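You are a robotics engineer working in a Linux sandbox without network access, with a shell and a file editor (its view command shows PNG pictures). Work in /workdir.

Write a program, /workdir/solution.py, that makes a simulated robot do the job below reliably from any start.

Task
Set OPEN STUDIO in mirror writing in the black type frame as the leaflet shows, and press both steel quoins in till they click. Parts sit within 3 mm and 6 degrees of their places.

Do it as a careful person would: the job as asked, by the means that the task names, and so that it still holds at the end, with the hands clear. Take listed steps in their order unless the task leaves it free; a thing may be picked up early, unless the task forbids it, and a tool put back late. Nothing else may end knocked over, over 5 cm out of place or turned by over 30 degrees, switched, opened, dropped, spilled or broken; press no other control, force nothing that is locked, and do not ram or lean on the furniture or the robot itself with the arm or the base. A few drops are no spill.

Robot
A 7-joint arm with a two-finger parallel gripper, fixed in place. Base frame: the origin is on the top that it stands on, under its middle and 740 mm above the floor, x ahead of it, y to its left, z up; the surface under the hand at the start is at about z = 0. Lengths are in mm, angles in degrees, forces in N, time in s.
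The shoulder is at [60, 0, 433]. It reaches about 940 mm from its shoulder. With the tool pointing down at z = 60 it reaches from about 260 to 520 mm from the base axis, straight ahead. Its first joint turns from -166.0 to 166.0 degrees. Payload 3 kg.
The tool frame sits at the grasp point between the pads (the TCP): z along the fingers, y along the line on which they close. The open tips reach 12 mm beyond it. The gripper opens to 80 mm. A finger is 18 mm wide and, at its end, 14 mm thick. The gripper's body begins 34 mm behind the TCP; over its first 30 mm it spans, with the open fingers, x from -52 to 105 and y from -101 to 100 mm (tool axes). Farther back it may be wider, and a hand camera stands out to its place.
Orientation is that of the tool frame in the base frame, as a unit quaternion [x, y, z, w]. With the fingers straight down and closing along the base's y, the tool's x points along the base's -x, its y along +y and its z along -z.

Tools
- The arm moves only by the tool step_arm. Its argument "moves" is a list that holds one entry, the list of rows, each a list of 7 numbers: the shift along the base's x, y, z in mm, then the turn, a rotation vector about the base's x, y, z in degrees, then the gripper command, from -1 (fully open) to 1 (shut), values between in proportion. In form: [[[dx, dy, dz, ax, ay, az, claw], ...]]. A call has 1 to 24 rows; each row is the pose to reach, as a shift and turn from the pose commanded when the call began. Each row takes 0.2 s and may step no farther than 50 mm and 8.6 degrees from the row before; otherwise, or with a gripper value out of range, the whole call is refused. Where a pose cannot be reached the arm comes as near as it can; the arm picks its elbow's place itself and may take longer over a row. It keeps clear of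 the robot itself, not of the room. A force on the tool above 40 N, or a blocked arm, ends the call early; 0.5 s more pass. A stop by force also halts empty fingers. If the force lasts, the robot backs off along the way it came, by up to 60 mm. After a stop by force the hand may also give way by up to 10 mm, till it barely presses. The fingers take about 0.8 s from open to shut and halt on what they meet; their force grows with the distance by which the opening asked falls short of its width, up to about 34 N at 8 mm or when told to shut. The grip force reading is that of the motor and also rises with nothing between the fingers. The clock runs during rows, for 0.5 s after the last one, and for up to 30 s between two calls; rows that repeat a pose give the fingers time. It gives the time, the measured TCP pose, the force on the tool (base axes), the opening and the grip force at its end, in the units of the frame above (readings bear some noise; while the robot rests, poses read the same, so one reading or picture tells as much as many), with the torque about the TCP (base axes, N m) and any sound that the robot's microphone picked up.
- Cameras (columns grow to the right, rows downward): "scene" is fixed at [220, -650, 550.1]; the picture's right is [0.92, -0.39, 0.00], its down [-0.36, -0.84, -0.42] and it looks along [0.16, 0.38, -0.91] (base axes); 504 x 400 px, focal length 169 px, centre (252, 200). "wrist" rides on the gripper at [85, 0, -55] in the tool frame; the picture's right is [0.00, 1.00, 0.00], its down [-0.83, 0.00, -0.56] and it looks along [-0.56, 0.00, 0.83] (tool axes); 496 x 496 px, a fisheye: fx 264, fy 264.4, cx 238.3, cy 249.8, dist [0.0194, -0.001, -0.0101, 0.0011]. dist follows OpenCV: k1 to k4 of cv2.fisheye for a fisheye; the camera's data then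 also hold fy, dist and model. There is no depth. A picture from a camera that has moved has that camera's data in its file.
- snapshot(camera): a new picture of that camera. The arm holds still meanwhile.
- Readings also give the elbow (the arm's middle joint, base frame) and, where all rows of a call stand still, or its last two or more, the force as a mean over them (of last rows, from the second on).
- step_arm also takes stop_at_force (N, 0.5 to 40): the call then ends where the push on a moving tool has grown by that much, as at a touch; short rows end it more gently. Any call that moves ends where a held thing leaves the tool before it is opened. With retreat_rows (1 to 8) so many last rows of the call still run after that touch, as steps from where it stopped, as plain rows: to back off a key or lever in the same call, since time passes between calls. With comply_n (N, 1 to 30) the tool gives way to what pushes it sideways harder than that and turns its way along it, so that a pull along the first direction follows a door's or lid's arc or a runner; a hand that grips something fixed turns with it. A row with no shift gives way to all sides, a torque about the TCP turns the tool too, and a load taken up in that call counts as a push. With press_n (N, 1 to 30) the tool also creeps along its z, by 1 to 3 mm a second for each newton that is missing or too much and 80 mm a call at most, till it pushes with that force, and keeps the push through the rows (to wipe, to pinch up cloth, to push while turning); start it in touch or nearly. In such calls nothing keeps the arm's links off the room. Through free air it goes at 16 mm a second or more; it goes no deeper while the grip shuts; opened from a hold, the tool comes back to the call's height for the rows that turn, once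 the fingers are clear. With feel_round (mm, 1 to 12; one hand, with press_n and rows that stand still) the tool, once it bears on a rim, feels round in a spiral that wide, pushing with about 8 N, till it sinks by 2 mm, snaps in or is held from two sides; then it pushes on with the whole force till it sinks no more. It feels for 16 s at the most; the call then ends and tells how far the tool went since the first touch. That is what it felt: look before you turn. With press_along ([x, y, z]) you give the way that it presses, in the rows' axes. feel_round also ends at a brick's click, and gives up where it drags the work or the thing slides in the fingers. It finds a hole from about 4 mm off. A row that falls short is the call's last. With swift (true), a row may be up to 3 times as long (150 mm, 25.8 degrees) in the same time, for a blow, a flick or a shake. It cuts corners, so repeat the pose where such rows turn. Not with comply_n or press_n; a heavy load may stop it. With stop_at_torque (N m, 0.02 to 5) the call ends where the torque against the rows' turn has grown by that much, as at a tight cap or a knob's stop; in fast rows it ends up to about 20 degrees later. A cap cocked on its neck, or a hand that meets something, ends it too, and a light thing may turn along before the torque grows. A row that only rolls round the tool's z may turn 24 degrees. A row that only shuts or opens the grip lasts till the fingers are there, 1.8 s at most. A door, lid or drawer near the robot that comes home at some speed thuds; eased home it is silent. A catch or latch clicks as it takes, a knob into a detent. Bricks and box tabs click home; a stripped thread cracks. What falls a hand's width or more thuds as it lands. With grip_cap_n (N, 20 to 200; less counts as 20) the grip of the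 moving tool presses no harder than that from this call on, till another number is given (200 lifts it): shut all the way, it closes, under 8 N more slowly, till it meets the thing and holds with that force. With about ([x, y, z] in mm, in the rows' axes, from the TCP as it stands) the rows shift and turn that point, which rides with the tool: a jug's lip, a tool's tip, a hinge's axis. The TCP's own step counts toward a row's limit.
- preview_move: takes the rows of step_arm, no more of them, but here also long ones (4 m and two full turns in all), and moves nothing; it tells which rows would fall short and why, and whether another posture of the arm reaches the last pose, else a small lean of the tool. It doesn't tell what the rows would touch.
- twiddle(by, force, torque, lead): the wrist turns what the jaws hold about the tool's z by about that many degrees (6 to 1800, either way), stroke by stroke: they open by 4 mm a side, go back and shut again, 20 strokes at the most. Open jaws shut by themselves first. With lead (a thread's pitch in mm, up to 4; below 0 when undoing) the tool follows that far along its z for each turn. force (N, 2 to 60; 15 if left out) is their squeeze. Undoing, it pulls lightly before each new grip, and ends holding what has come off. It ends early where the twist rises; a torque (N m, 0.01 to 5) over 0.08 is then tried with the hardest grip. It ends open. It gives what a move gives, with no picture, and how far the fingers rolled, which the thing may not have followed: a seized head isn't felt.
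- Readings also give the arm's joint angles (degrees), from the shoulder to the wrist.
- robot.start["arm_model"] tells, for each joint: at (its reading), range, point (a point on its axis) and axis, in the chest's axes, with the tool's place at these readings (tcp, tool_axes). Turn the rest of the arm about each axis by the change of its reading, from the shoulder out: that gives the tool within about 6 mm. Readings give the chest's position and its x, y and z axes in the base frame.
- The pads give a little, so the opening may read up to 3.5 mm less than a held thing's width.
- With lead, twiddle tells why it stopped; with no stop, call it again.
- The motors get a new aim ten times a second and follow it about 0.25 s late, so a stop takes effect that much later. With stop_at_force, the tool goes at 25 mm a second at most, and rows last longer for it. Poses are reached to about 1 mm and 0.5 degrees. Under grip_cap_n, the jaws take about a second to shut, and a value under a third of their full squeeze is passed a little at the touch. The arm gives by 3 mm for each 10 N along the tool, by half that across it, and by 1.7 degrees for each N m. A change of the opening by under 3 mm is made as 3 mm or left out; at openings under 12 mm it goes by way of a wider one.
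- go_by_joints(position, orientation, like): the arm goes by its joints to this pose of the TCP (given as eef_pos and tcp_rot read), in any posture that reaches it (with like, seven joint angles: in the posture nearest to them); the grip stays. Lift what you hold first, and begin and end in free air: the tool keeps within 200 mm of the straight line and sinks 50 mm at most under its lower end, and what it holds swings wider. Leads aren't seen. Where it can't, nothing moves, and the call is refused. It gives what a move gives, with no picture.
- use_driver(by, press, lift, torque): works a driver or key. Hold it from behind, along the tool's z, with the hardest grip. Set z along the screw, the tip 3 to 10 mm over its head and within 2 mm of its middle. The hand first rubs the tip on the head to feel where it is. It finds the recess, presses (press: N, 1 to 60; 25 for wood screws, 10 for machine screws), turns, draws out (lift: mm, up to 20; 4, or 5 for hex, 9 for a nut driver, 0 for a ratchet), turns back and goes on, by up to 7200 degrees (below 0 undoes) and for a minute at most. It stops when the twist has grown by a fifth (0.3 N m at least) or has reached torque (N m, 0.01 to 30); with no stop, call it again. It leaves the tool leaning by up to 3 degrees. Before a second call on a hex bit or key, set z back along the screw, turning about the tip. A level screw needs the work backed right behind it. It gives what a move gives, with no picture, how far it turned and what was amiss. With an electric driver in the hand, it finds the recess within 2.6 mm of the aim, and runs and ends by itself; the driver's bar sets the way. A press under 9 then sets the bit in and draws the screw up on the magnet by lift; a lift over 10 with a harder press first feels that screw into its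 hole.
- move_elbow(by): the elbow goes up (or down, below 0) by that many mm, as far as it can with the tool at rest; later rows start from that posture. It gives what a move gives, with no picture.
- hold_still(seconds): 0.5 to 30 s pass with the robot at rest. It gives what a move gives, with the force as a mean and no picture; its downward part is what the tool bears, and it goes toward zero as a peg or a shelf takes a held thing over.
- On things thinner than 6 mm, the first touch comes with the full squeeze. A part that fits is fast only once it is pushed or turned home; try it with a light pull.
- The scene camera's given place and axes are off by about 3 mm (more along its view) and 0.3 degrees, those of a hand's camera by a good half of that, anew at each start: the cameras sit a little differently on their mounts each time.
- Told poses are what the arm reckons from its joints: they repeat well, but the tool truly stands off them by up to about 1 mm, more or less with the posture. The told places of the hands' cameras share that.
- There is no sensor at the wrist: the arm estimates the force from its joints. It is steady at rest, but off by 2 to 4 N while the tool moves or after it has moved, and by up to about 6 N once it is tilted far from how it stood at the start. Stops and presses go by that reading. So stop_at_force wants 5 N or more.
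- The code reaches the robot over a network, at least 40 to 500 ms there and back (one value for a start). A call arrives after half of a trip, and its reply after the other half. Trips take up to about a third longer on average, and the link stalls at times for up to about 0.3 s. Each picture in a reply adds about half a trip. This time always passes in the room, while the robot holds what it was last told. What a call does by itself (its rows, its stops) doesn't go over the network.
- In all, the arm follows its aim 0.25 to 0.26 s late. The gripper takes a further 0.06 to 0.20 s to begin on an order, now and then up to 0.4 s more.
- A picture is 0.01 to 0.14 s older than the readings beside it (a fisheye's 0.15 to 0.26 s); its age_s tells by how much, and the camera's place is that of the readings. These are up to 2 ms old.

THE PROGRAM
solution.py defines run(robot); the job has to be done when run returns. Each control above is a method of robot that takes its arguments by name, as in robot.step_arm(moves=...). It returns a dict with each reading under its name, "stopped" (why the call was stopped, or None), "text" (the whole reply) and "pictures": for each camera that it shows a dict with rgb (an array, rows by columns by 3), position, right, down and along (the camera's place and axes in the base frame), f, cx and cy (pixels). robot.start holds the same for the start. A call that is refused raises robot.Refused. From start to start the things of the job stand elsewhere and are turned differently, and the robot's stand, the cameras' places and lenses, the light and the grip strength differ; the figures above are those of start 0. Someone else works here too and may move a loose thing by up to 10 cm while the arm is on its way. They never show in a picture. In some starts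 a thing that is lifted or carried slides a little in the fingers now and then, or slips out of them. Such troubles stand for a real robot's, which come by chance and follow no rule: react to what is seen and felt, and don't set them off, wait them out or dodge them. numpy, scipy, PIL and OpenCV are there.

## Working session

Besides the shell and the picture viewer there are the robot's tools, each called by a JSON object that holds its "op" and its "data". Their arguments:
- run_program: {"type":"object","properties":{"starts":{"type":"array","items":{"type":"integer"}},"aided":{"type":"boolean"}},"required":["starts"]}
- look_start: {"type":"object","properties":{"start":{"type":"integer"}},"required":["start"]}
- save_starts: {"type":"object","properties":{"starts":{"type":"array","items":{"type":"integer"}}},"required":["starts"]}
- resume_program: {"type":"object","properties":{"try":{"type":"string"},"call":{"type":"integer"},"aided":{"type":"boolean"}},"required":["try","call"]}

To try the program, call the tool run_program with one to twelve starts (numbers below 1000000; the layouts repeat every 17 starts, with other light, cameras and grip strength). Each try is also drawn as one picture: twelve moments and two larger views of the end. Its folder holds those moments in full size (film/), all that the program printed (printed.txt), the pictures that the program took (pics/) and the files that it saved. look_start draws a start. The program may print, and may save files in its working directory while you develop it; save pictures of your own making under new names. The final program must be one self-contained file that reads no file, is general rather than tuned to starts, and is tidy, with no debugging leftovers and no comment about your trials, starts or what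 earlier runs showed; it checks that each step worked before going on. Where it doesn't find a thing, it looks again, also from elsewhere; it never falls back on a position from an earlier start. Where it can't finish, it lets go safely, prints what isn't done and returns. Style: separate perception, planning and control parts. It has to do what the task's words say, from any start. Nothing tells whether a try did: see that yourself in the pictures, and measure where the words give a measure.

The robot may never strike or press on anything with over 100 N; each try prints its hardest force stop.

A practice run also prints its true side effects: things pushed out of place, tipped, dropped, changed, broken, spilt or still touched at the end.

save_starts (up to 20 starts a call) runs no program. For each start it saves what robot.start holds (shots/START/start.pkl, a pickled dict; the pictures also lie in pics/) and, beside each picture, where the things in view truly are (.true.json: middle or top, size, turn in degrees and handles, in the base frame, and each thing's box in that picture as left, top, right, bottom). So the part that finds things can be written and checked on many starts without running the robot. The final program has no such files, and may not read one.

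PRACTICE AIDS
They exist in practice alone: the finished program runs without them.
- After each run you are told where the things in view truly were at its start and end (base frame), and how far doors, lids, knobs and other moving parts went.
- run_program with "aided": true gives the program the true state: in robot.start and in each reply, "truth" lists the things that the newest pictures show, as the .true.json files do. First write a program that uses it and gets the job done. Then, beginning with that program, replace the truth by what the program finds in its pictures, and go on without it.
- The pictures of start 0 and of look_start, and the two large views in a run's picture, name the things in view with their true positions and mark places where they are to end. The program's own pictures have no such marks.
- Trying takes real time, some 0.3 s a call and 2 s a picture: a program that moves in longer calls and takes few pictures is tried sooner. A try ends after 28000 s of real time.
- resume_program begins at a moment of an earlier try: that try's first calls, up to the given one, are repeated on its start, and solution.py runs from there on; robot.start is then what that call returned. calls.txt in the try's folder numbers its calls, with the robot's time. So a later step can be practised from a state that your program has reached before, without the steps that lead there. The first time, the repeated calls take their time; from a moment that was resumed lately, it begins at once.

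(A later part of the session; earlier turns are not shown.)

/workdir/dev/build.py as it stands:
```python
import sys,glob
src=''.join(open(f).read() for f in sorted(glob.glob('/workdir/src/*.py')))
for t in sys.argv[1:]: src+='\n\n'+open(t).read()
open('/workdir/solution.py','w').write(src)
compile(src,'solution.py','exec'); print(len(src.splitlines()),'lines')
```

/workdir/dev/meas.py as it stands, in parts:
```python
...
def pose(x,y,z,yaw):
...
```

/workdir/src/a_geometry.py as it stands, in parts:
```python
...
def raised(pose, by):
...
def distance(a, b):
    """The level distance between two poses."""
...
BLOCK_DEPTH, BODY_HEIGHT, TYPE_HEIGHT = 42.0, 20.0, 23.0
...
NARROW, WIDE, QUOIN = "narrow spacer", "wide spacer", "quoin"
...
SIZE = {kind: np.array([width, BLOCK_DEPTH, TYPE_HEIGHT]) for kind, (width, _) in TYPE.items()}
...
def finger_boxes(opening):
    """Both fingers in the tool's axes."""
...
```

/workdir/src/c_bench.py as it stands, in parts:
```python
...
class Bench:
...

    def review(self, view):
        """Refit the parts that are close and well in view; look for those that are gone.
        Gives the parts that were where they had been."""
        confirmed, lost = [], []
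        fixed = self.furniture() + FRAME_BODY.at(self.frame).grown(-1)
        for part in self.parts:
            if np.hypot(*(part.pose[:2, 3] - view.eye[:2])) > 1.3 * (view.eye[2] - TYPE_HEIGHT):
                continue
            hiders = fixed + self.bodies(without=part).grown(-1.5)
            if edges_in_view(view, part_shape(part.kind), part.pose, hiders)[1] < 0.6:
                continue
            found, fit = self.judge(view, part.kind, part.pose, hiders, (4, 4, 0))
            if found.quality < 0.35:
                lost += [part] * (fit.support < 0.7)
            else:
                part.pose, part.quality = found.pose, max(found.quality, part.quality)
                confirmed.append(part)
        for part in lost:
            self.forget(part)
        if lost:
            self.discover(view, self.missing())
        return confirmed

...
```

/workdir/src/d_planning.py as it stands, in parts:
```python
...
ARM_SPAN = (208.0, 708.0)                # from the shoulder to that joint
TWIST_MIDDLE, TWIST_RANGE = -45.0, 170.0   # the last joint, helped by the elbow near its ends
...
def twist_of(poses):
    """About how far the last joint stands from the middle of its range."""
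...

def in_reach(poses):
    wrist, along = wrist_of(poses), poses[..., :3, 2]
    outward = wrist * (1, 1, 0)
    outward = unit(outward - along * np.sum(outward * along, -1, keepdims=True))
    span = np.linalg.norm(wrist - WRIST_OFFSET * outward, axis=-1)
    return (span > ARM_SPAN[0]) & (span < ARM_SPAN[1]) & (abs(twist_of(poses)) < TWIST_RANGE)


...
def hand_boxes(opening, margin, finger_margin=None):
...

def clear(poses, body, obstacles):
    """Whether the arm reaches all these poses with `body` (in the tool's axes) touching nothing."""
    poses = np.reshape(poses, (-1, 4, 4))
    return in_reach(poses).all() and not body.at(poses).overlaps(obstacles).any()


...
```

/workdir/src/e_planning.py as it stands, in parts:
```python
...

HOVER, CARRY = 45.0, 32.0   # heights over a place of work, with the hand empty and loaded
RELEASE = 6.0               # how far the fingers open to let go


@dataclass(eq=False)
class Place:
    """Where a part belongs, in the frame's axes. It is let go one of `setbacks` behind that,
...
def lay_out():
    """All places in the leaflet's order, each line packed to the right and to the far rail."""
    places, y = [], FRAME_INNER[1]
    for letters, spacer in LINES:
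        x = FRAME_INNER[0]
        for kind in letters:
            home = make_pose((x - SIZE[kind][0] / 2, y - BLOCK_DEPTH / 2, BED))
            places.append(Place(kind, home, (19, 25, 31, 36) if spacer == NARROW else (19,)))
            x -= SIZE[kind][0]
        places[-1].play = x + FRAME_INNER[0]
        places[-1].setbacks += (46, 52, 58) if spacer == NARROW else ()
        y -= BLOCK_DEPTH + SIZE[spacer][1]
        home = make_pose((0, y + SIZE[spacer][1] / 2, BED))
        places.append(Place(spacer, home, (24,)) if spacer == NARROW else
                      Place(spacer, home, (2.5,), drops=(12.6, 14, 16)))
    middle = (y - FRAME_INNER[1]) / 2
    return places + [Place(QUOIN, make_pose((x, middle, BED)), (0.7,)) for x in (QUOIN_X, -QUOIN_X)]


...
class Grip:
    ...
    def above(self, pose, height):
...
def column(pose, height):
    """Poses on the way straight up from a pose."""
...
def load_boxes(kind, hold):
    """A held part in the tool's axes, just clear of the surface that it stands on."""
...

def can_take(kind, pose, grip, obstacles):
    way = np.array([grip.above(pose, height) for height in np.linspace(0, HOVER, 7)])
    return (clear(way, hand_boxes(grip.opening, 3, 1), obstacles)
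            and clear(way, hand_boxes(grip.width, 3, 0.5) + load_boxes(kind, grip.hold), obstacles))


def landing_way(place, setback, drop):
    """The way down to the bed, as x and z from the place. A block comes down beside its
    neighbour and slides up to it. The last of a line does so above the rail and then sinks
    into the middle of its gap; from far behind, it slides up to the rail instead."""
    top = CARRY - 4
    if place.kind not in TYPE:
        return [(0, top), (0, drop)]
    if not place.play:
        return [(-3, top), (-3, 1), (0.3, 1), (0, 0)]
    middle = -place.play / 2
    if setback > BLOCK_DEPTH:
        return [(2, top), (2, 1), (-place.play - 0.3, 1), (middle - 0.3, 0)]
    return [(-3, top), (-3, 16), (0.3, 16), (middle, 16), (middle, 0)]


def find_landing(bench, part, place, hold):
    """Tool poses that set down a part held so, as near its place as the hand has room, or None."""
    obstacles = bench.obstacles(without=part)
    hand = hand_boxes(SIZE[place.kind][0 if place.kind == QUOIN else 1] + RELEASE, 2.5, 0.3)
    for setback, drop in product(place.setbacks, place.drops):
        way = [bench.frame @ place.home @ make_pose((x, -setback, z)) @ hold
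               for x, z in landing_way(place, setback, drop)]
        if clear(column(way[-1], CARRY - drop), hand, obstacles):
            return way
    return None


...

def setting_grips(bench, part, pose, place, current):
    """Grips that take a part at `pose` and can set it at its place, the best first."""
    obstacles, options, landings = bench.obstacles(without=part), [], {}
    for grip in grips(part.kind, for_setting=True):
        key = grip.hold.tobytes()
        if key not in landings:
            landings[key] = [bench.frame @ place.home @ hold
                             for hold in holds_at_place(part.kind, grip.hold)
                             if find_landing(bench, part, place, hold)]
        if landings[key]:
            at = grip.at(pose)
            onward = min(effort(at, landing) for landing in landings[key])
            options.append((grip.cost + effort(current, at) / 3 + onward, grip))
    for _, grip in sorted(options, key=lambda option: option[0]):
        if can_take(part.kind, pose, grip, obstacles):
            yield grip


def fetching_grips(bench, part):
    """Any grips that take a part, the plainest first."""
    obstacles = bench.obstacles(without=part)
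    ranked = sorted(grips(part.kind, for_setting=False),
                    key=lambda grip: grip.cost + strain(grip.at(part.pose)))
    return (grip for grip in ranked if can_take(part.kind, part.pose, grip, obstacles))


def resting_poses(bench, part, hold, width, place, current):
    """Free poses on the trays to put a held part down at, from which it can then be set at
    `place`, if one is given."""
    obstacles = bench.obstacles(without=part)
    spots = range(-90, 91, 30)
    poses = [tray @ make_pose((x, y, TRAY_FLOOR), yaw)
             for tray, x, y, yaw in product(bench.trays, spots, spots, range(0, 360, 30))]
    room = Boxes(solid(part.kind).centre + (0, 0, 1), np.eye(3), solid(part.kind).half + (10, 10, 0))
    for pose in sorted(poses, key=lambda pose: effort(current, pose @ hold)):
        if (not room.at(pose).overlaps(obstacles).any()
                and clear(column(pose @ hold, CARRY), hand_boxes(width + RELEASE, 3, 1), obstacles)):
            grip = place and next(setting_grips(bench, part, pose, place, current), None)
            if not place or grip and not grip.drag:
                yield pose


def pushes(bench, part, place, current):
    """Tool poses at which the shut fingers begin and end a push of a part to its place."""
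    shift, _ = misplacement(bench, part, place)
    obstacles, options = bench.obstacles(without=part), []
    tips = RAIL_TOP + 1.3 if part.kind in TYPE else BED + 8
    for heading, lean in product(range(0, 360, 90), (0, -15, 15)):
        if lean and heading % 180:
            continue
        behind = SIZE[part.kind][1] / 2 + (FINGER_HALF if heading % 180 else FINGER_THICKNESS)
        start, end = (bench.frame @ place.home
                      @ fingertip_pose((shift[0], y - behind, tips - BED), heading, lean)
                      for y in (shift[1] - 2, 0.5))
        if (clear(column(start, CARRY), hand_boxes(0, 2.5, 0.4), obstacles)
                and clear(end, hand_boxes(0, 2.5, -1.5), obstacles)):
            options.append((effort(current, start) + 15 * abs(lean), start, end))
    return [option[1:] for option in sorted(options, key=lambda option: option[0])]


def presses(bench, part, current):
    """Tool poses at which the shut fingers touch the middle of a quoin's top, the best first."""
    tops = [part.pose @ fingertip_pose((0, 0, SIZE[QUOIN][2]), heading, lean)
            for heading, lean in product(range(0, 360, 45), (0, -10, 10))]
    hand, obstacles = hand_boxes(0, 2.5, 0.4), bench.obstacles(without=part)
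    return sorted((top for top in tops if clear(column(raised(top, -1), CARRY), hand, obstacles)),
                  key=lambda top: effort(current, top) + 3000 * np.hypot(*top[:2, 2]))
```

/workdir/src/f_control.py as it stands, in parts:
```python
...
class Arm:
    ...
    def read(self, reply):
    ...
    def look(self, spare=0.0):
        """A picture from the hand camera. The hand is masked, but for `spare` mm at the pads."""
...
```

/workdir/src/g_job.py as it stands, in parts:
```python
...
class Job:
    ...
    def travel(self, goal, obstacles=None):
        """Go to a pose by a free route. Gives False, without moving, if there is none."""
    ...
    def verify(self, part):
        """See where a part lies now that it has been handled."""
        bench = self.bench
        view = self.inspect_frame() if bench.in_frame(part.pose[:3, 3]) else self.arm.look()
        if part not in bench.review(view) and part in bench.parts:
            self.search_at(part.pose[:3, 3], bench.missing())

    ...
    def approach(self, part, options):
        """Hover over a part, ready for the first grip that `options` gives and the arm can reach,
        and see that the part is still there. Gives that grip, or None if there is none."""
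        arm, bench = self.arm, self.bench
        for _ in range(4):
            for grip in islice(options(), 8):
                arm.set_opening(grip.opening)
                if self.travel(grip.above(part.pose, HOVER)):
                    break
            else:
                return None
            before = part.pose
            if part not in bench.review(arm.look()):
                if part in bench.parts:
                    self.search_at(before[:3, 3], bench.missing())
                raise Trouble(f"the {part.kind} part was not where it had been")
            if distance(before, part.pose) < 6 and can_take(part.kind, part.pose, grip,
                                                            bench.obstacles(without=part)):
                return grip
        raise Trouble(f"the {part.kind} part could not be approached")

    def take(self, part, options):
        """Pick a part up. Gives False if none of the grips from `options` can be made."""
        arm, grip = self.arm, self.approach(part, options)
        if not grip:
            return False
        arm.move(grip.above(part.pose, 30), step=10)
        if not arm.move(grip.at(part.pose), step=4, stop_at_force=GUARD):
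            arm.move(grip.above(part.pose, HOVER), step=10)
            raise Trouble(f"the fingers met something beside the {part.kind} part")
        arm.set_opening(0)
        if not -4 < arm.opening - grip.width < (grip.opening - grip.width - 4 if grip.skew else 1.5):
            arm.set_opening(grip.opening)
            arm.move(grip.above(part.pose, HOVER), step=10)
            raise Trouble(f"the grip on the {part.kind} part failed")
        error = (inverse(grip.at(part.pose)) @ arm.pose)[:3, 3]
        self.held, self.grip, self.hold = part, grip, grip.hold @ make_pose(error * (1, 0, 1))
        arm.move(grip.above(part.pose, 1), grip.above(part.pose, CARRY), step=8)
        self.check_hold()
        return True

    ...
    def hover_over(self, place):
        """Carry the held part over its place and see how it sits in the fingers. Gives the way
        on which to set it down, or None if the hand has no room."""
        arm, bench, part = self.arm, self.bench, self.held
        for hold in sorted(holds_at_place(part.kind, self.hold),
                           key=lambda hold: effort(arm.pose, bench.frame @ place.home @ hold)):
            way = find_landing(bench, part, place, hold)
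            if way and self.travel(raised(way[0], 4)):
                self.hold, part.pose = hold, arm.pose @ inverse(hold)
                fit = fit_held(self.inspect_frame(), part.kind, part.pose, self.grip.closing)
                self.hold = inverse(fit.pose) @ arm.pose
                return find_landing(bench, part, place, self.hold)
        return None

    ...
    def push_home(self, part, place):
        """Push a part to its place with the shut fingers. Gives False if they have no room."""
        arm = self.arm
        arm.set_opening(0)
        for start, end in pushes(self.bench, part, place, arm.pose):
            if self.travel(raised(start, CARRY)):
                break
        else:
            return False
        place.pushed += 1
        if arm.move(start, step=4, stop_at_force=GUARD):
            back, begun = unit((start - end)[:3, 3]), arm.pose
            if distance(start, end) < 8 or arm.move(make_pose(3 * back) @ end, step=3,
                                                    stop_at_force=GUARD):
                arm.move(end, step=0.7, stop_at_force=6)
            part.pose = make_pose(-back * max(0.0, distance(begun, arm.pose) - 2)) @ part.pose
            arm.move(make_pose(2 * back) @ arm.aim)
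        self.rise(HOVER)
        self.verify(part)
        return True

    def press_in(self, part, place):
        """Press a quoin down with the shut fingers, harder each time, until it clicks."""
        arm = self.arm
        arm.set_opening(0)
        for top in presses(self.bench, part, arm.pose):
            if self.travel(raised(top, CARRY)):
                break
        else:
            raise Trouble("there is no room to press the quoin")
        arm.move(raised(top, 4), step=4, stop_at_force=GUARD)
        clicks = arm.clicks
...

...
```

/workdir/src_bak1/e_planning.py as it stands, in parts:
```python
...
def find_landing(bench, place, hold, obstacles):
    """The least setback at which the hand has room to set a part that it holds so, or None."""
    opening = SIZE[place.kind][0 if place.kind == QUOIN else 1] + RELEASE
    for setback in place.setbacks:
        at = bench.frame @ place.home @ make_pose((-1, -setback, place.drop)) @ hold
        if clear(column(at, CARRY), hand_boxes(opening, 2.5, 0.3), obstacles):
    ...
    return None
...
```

```bash
cd /workdir; export OMP_NUM_THREADS=1; python3 dev/p1.py > /tmp/p1_old.txt; python3 - <<'E'
p='src/d_planning.py'; s=open(p).read()
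s=s.replace('''def in_reach(poses):
''','''def in_reach(poses, spare=0.0):
    """Whether the arm reaches each pose, with `spare` mm and twice as many degrees to spare."""
''').replace('''    return (span > ARM_SPAN[0]) & (span < ARM_SPAN[1]) & (abs(twist_of(poses)) < TWIST_RANGE)''','''    return ((span > ARM_SPAN[0] + spare) & (span < ARM_SPAN[1] - spare)
            & (abs(twist_of(poses)) < TWIST_RANGE - 2 * spare))''')
s=s.replace('''def clear(poses, body, obstacles):''','''def clear(poses, body, obstacles, spare=0.0):''').replace("return in_reach(poses).all() and not","return in_reach(poses, spare).all() and not")
open(p,'w').write(s)
p='src/e_planning.py'; s=open(p).read()
s=s.replace("HOVER, CARRY = 45.0, 32.0","HOVER, CARRY = 45.0, 38.0")
s=s.replace('''RELEASE = 6.0               # how far the fingers open to let go
''','''RELEASE = 6.0               # how far the fingers open to let go
SPARE = 2.0                 # extra room in a plan, so that it outlasts a closer look
''')
s=s.replace("Place(spacer, home, (24,))","Place(spacer, home, (24, 32, 40, 48))")
s=s.replace('''def can_take(kind, pose, grip, obstacles):
    way = np.array([grip.above(pose, height) for height in np.linspace(0, HOVER, 7)])
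    return (clear(way, hand_boxes(grip.opening, 3, 1), obstacles)
            and clear(way, hand_boxes(grip.width, 3, 0.5) + load_boxes(kind, grip.hold), obstacles))
''','''def can_take(kind, pose, grip, obstacles, spare=0.0):
    way = np.array([grip.above(pose, height) for height in np.linspace(0, HOVER, 7)])
    return (clear(way, hand_boxes(grip.opening, 2.5 + spare, 0.7 + spare / 4), obstacles, spare)
            and clear(way, finger_boxes(grip.width) + load_boxes(kind, grip.hold), obstacles))
''')
s=s.replace('''def find_landing(bench, part, place, hold):''','''def find_landing(bench, part, place, hold, spares=(SPARE, 0.0)):''')
s=s.replace('''    hand = hand_boxes(SIZE[place.kind][0 if place.kind == QUOIN else 1] + RELEASE, 2.5, 0.3)
    for setback, drop in product(place.setbacks, place.drops):
''','''    opening = SIZE[place.kind][0 if place.kind == QUOIN else 1] + RELEASE
    for spare, setback, drop in product(spares, place.setbacks, place.drops):
''').replace('''        if clear(column(way[-1], CARRY - drop), hand, obstacles):
''','''        if clear(column(way[-1], CARRY - drop), hand_boxes(opening, 2 + spare, 0.3), obstacles, spare):
''')
s=s.replace('''def setting_grips(bench, part, pose, place, current):''','''def setting_grips(bench, part, pose, place, current, spare=SPARE):''')
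s=s.replace("if find_landing(bench, part, place, hold)]","if find_landing(bench, part, place, hold, [SPARE])]")
s=s.replace('''        if can_take(part.kind, pose, grip, obstacles):
            yield grip''','''        if can_take(part.kind, pose, grip, obstacles, spare):
            yield grip''')
s=s.replace('''    return (grip for grip in ranked if can_take(part.kind, part.pose, grip, obstacles))''','''    return (grip for spare, grip in product((SPARE, 0.0), ranked)
            if can_take(part.kind, part.pose, grip, obstacles, spare))''')
s=s.replace('''            grip = place and next(setting_grips(bench, part, pose, place, current), None)
''','''            grip = place and next(setting_grips(bench, part, pose, place, current, 5 * SPARE), None)
''')
open(p,'w').write(s)
p='src/c_bench.py'; s=open(p).read()
s=s.replace('''    def review(self, view):
        """Refit the parts that are close and well in view; look for those that are gone.
        Gives the parts that were where they had been."""''','''    def review(self, view, focus=None):
        """Refit the part in focus and those that are close and well in view; look for those
        that are gone. Gives the parts that were where they had been."""''')
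s=s.replace('''            if np.hypot(*(part.pose[:2, 3] - view.eye[:2])) > 1.3 * (view.eye[2] - TYPE_HEIGHT):
                continue''','''            slant = distance(part.pose, view.pose) / (view.eye[2] - TYPE_HEIGHT)
            if slant > 1.3 and part is not focus:
                continue''')
open(p,'w').write(s)
p='src/g_job.py'; s=open(p).read()
s=s.replace("bench.review(view) and part in","bench.review(view, part) and part in").replace("bench.review(arm.look()):","bench.review(arm.look(), part):")
open(p,'w').write(s)
E
python3 dev/p1.py > /tmp/p1_new.txt; paste -d'\n' /tmp/p1_old.txt /tmp/p1_new.txt | cut -c1-230
```

```text
0 1.9 E:d12 N:d6 O:L15h9 quoin:fetch(l30,d0,s0,a1)L15
0 1.8 E:d12 N:d12 D:d6 O:d-6L15h9 quoin:fetch(l30,d0,s0,a1)d6
1 4.0 E:d-6 T:fetch(l0,d0,s0,a0) I:fetch(l38,d0,s0,a1) quoin:d6L15
1 5.2 P:d6 E:d-6 N:d-6 T:fetch(l0,d0,s0,a0) I:fetch(l44,d0,s0,a1) quoin:d6L15
2 3.6 E:d-12 N:d-12 U:L15h9 D:d-12 I:fetch(l38,d0,s0,a0)L15h13 quoin:L15
2 4.8 E:d-12 N:d-12h12 U:L15h9 D:d-12 I:fetch(l38,d0,s0,a0) quoin:L15
3 1.7 P:d-12 E:fetch(l0,d0,s0,a0) N:d12 S:d-12 D:d6
3 2.6 P:fetch(l0,d0,s0,a0) E:fetch(l0,d0,s0,a0) N:d12h12 S:d12L30h14 D:d12
4 1.6 E:d6 N:d6 I:d-12 quoin:fetch(l30,d6,s0,a1)L15
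4 1.5 E:d12 N:d6 I:d-12 quoin:fetch(l30,d6,s0,a1)L15
5 2.5 leaf:sb31 O:sb31 P:sb25 E:d6sb25 N:sb25 I:fetch(l15,d-6,s0,a0) quoin:fetch(l30,d6,s0,a1)L15
5 3.2 leaf:sb31 O:sb31 P:sb25 E:d6sb25 N:d6sb25 leaf:sb25 I:fetch(l15,d-6,s0,a0) quoin:fetch(l30,d6,s0,a1)
6 3.0 P:d12L30h14 E:fetch(l0,d0,s0,a0) N:d12 T:d-6 I:fetch(l44,d-6,s0,a1) quoin:d6L15
6 6.9 P:fetch(l15,d0,s0,a0) E:fetch(l0,d0,s0,a0) N:d12 T:d-6 D:d6 I:fetch(l49,d-12,s0,a1) quoin:d6L15
7 5.4 E:d-6 N:d-6 T:fetch(l0,d0,s0,a0) I:fetch(l49,d0,s0,a0)L15h13 quoin:d6L15
7 8.7 E:d-12 N:d-6 T:fetch(l0,d0,s0,a0) I:fetch(l44,d0,s0,a0) quoin:d6L15
8 3.1 P:fetch(l15,d0,s0,a0) E:d6 N:d12 S:fetch(l15,d0,s0,a0) T:fetch(l0,d0,s0,a0) D:d12
8 3.3 P:fetch(l15,d0,s0,a0) E:d6 N:d12 S:fetch(l15,d0,s0,a0)d-6L15h9 T:fetch(l0,d0,s0,a0) D:d12
9 2.0 P:L15h9 E:d-6 N:d-6 T:d6L15h9 I:fetch(l15,d0,s0,a1)
9 2.2 P:L15h9 E:d-12 N:d-6 T:d6L15h9 I:fetch(l15,d0,s0,a1)
10 3.5 E:d-6 N:d6 T:fetch(l0,d0,s0,a0) I:fetch(l44,d0,s0,a0) quoin:d6L15
10 3.9 E:d-12 N:d6 T:fetch(l0,d0,s0,a0) I:fetch(l38,d-6,s0,a0) O:d-6 quoin:d6L15
11 3.0 leaf:d-6 E:d6 N:d-6L30h14 leaf:L15h9sb58 S:fetch(l38,d0,s18,a0)L15h9
11 3.5 leaf:d-6 P:L15h9 E:d12 N:d-12L30h10 leaf:L30h14sb58 S:fetch(l38,d0,s18,a0)L15h9
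12 3.5 P:d12L15h9 E:d-12 N:d-12h12 D:fetch(l0,d0,s0,a0) I:fetch(l15,d0,s0,a0)
12 4.7 P:d6L30h14 E:d-12h12 N:d-12L15h13 T:d6 D:fetch(l0,d0,s0,a0) I:fetch(l15,d6,s0,a0)
13 7.4 O:fetch(l0,d0,s0,a0) E:d-6 N:d-6 T:fetch(l0,d0,s0,a0) I:fetch(l49,d0,s32,a0)L15h13 quoin:d6L15
13 9.5 O:fetch(l0,d0,s0,a0) E:d-12 N:d-6 T:fetch(l0,d0,s0,a0) U:d6 I:fetch(l44,d0,s42,a0) quoin:d6L15
14 6.5 P:d6 E:d-6 N:d-6 T:d6 I:fetch(l44,d0,s-18,a0) O:fetch(l15,d0,s0,a0) quoin:fetch(l30,d6,s0,a1)L15
14 8.6 P:d12 E:d-12 N:d-6 T:L15h9 I:fetch(l44,d0,s-18,a0) O:fetch(l15,d0,s0,a0) wide s:d-6 quoin:fetch(l30,d6,s0,a1)d6
15 2.1 P:fetch(l0,d0,s0,a0) E:d6 N:d6 S:fetch(l15,d0,s0,a0)
15 2.6 P:fetch(l0,d0,s0,a0) E:d12 N:d6 S:fetch(l15,d0,s0,a0) O:NOPUSH quoin:L15
16 2.1 E:d-6 N:d6 narrow:fetch(l0,d0,s0,a1)L15 I:d-6L15h13 quoin:L15
16 1.9 E:d-12 N:d6 narrow:fetch(l0,d0,s0,a1)L15 I:d-6L15h13 quoin:d6L15
```

```bash
cd /workdir; export OMP_NUM_THREADS=1; python3 - <<'E'
p='src/e_planning.py'; s=open(p).read()
s=s.replace('''HOVER, CARRY = 45.0, 38.0   # heights over a place of work, with the hand empty and loaded
RELEASE = 6.0               # how far the fingers open to let go
SPARE = 2.0                 # extra room in a plan, so that it outlasts a closer look
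''','''HOVER, CARRY, NEAR = 45.0, 38.0, 29.0   # heights over the work: to look, to carry, to slow down
RELEASE = 6.0                           # how far the fingers open to let go
SPARE = 1.2                             # extra room in a plan, so that it outlasts a closer look
''')
s=s.replace("hand_boxes(grip.opening, 2.5 + spare, 0.7 + spare / 4)","hand_boxes(grip.opening, 1.8 + spare, 0.7 + spare / 4)")
s=s.replace("current, 5 * SPARE)","current, 8.0)")
s=s.replace("top = CARRY - 4\n","top = NEAR\n")
s=s.replace("clear(column(start, CARRY)","clear(column(start, NEAR)").replace("column(raised(top, -1), CARRY)","column(raised(top, -1), NEAR)")
open(p,'w').write(s)
p='src/g_job.py'; s=open(p).read()
s=s.replace("grip.above(part.pose, 30)","grip.above(part.pose, NEAR)").replace("self.travel(raised(start, CARRY))","self.travel(raised(start, NEAR))").replace("self.travel(raised(top, CARRY))","self.travel(raised(top, NEAR))")
s=s.replace("self.travel(raised(way[0], 4))","self.travel(raised(way[0], CARRY - NEAR))")
open(p,'w').write(s)
E
python3 dev/p1.py | cut -c1-230; python3 dev/build.py dev/hooks.py
```

```text
0 1.9 E:d12 N:d6 O:L15h9 quoin:fetch(l30,d0,s0,a1)d6
1 4.7 E:d-6 T:fetch(l0,d0,s0,a0) I:fetch(l38,d0,s0,a1) quoin:d6L15
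2 7.7 E:d-12 N:d-12 U:L15h9 D:d-12 I:fetch(l38,d0,s0,a0) quoin:L15
3 1.9 P:d-12 E:fetch(l0,d0,s0,a0) N:d12 S:d-12 D:d6
4 1.5 E:d6 N:d6 I:d-12 quoin:fetch(l30,d6,s0,a1)L15
5 2.7 leaf:sb31 O:sb31 P:sb25 E:d6sb25 N:sb25 leaf:sb25 I:fetch(l15,d-6,s0,a0) quoin:fetch(l30,d6,s0,a1)L15
6 4.2 P:d12L30h14 E:fetch(l0,d0,s0,a0) N:d12 T:d-6 I:fetch(l44,d-6,s0,a1) quoin:d6L15
7 8.0 E:d-6 N:d-6 T:fetch(l0,d0,s0,a0) I:fetch(l49,d0,s0,a0) quoin:d6L15
8 3.4 P:fetch(l15,d0,s0,a0) E:d6 N:d12 S:fetch(l15,d0,s0,a0)d-6L15h9 T:fetch(l0,d0,s0,a0) D:d12
9 2.5 P:L15h9 E:d-6 N:d-6 T:d6L15h9 I:fetch(l15,d0,s0,a1)
10 4.0 E:d-6 N:d6 T:fetch(l0,d0,s0,a0) I:fetch(l44,d0,s0,a0) O:d-6 quoin:d6L15
11 4.7 leaf:d-6 P:d-12 E:d6 N:d-6L30h14 leaf:L30h14sb58 S:fetch(l38,d0,s18,a0)L15h9
12 4.8 P:d12L15h9 E:d-12 N:d-12h12 D:fetch(l0,d0,s0,a0) I:fetch(l15,d0,s0,a0)
13 10.9 O:fetch(l0,d0,s0,a0) E:d-6 N:d-6 T:fetch(l0,d0,s0,a0) U:d6 I:fetch(l49,d0,s32,a0) quoin:d6L15
14 7.9 P:d6 E:d-6 N:d-6 T:d6 I:fetch(l44,d0,s-18,a0) O:fetch(l15,d0,s0,a0) wide s:d-6 quoin:fetch(l30,d6,s0,a1)L15
15 2.4 P:fetch(l0,d0,s0,a0) E:d6 N:d6 S:fetch(l15,d0,s0,a0)
16 2.1 E:d-6 N:d6 narrow:fetch(l0,d0,s0,a1)L15 I:d-6L15h13 quoin:L15
1801 lines
```

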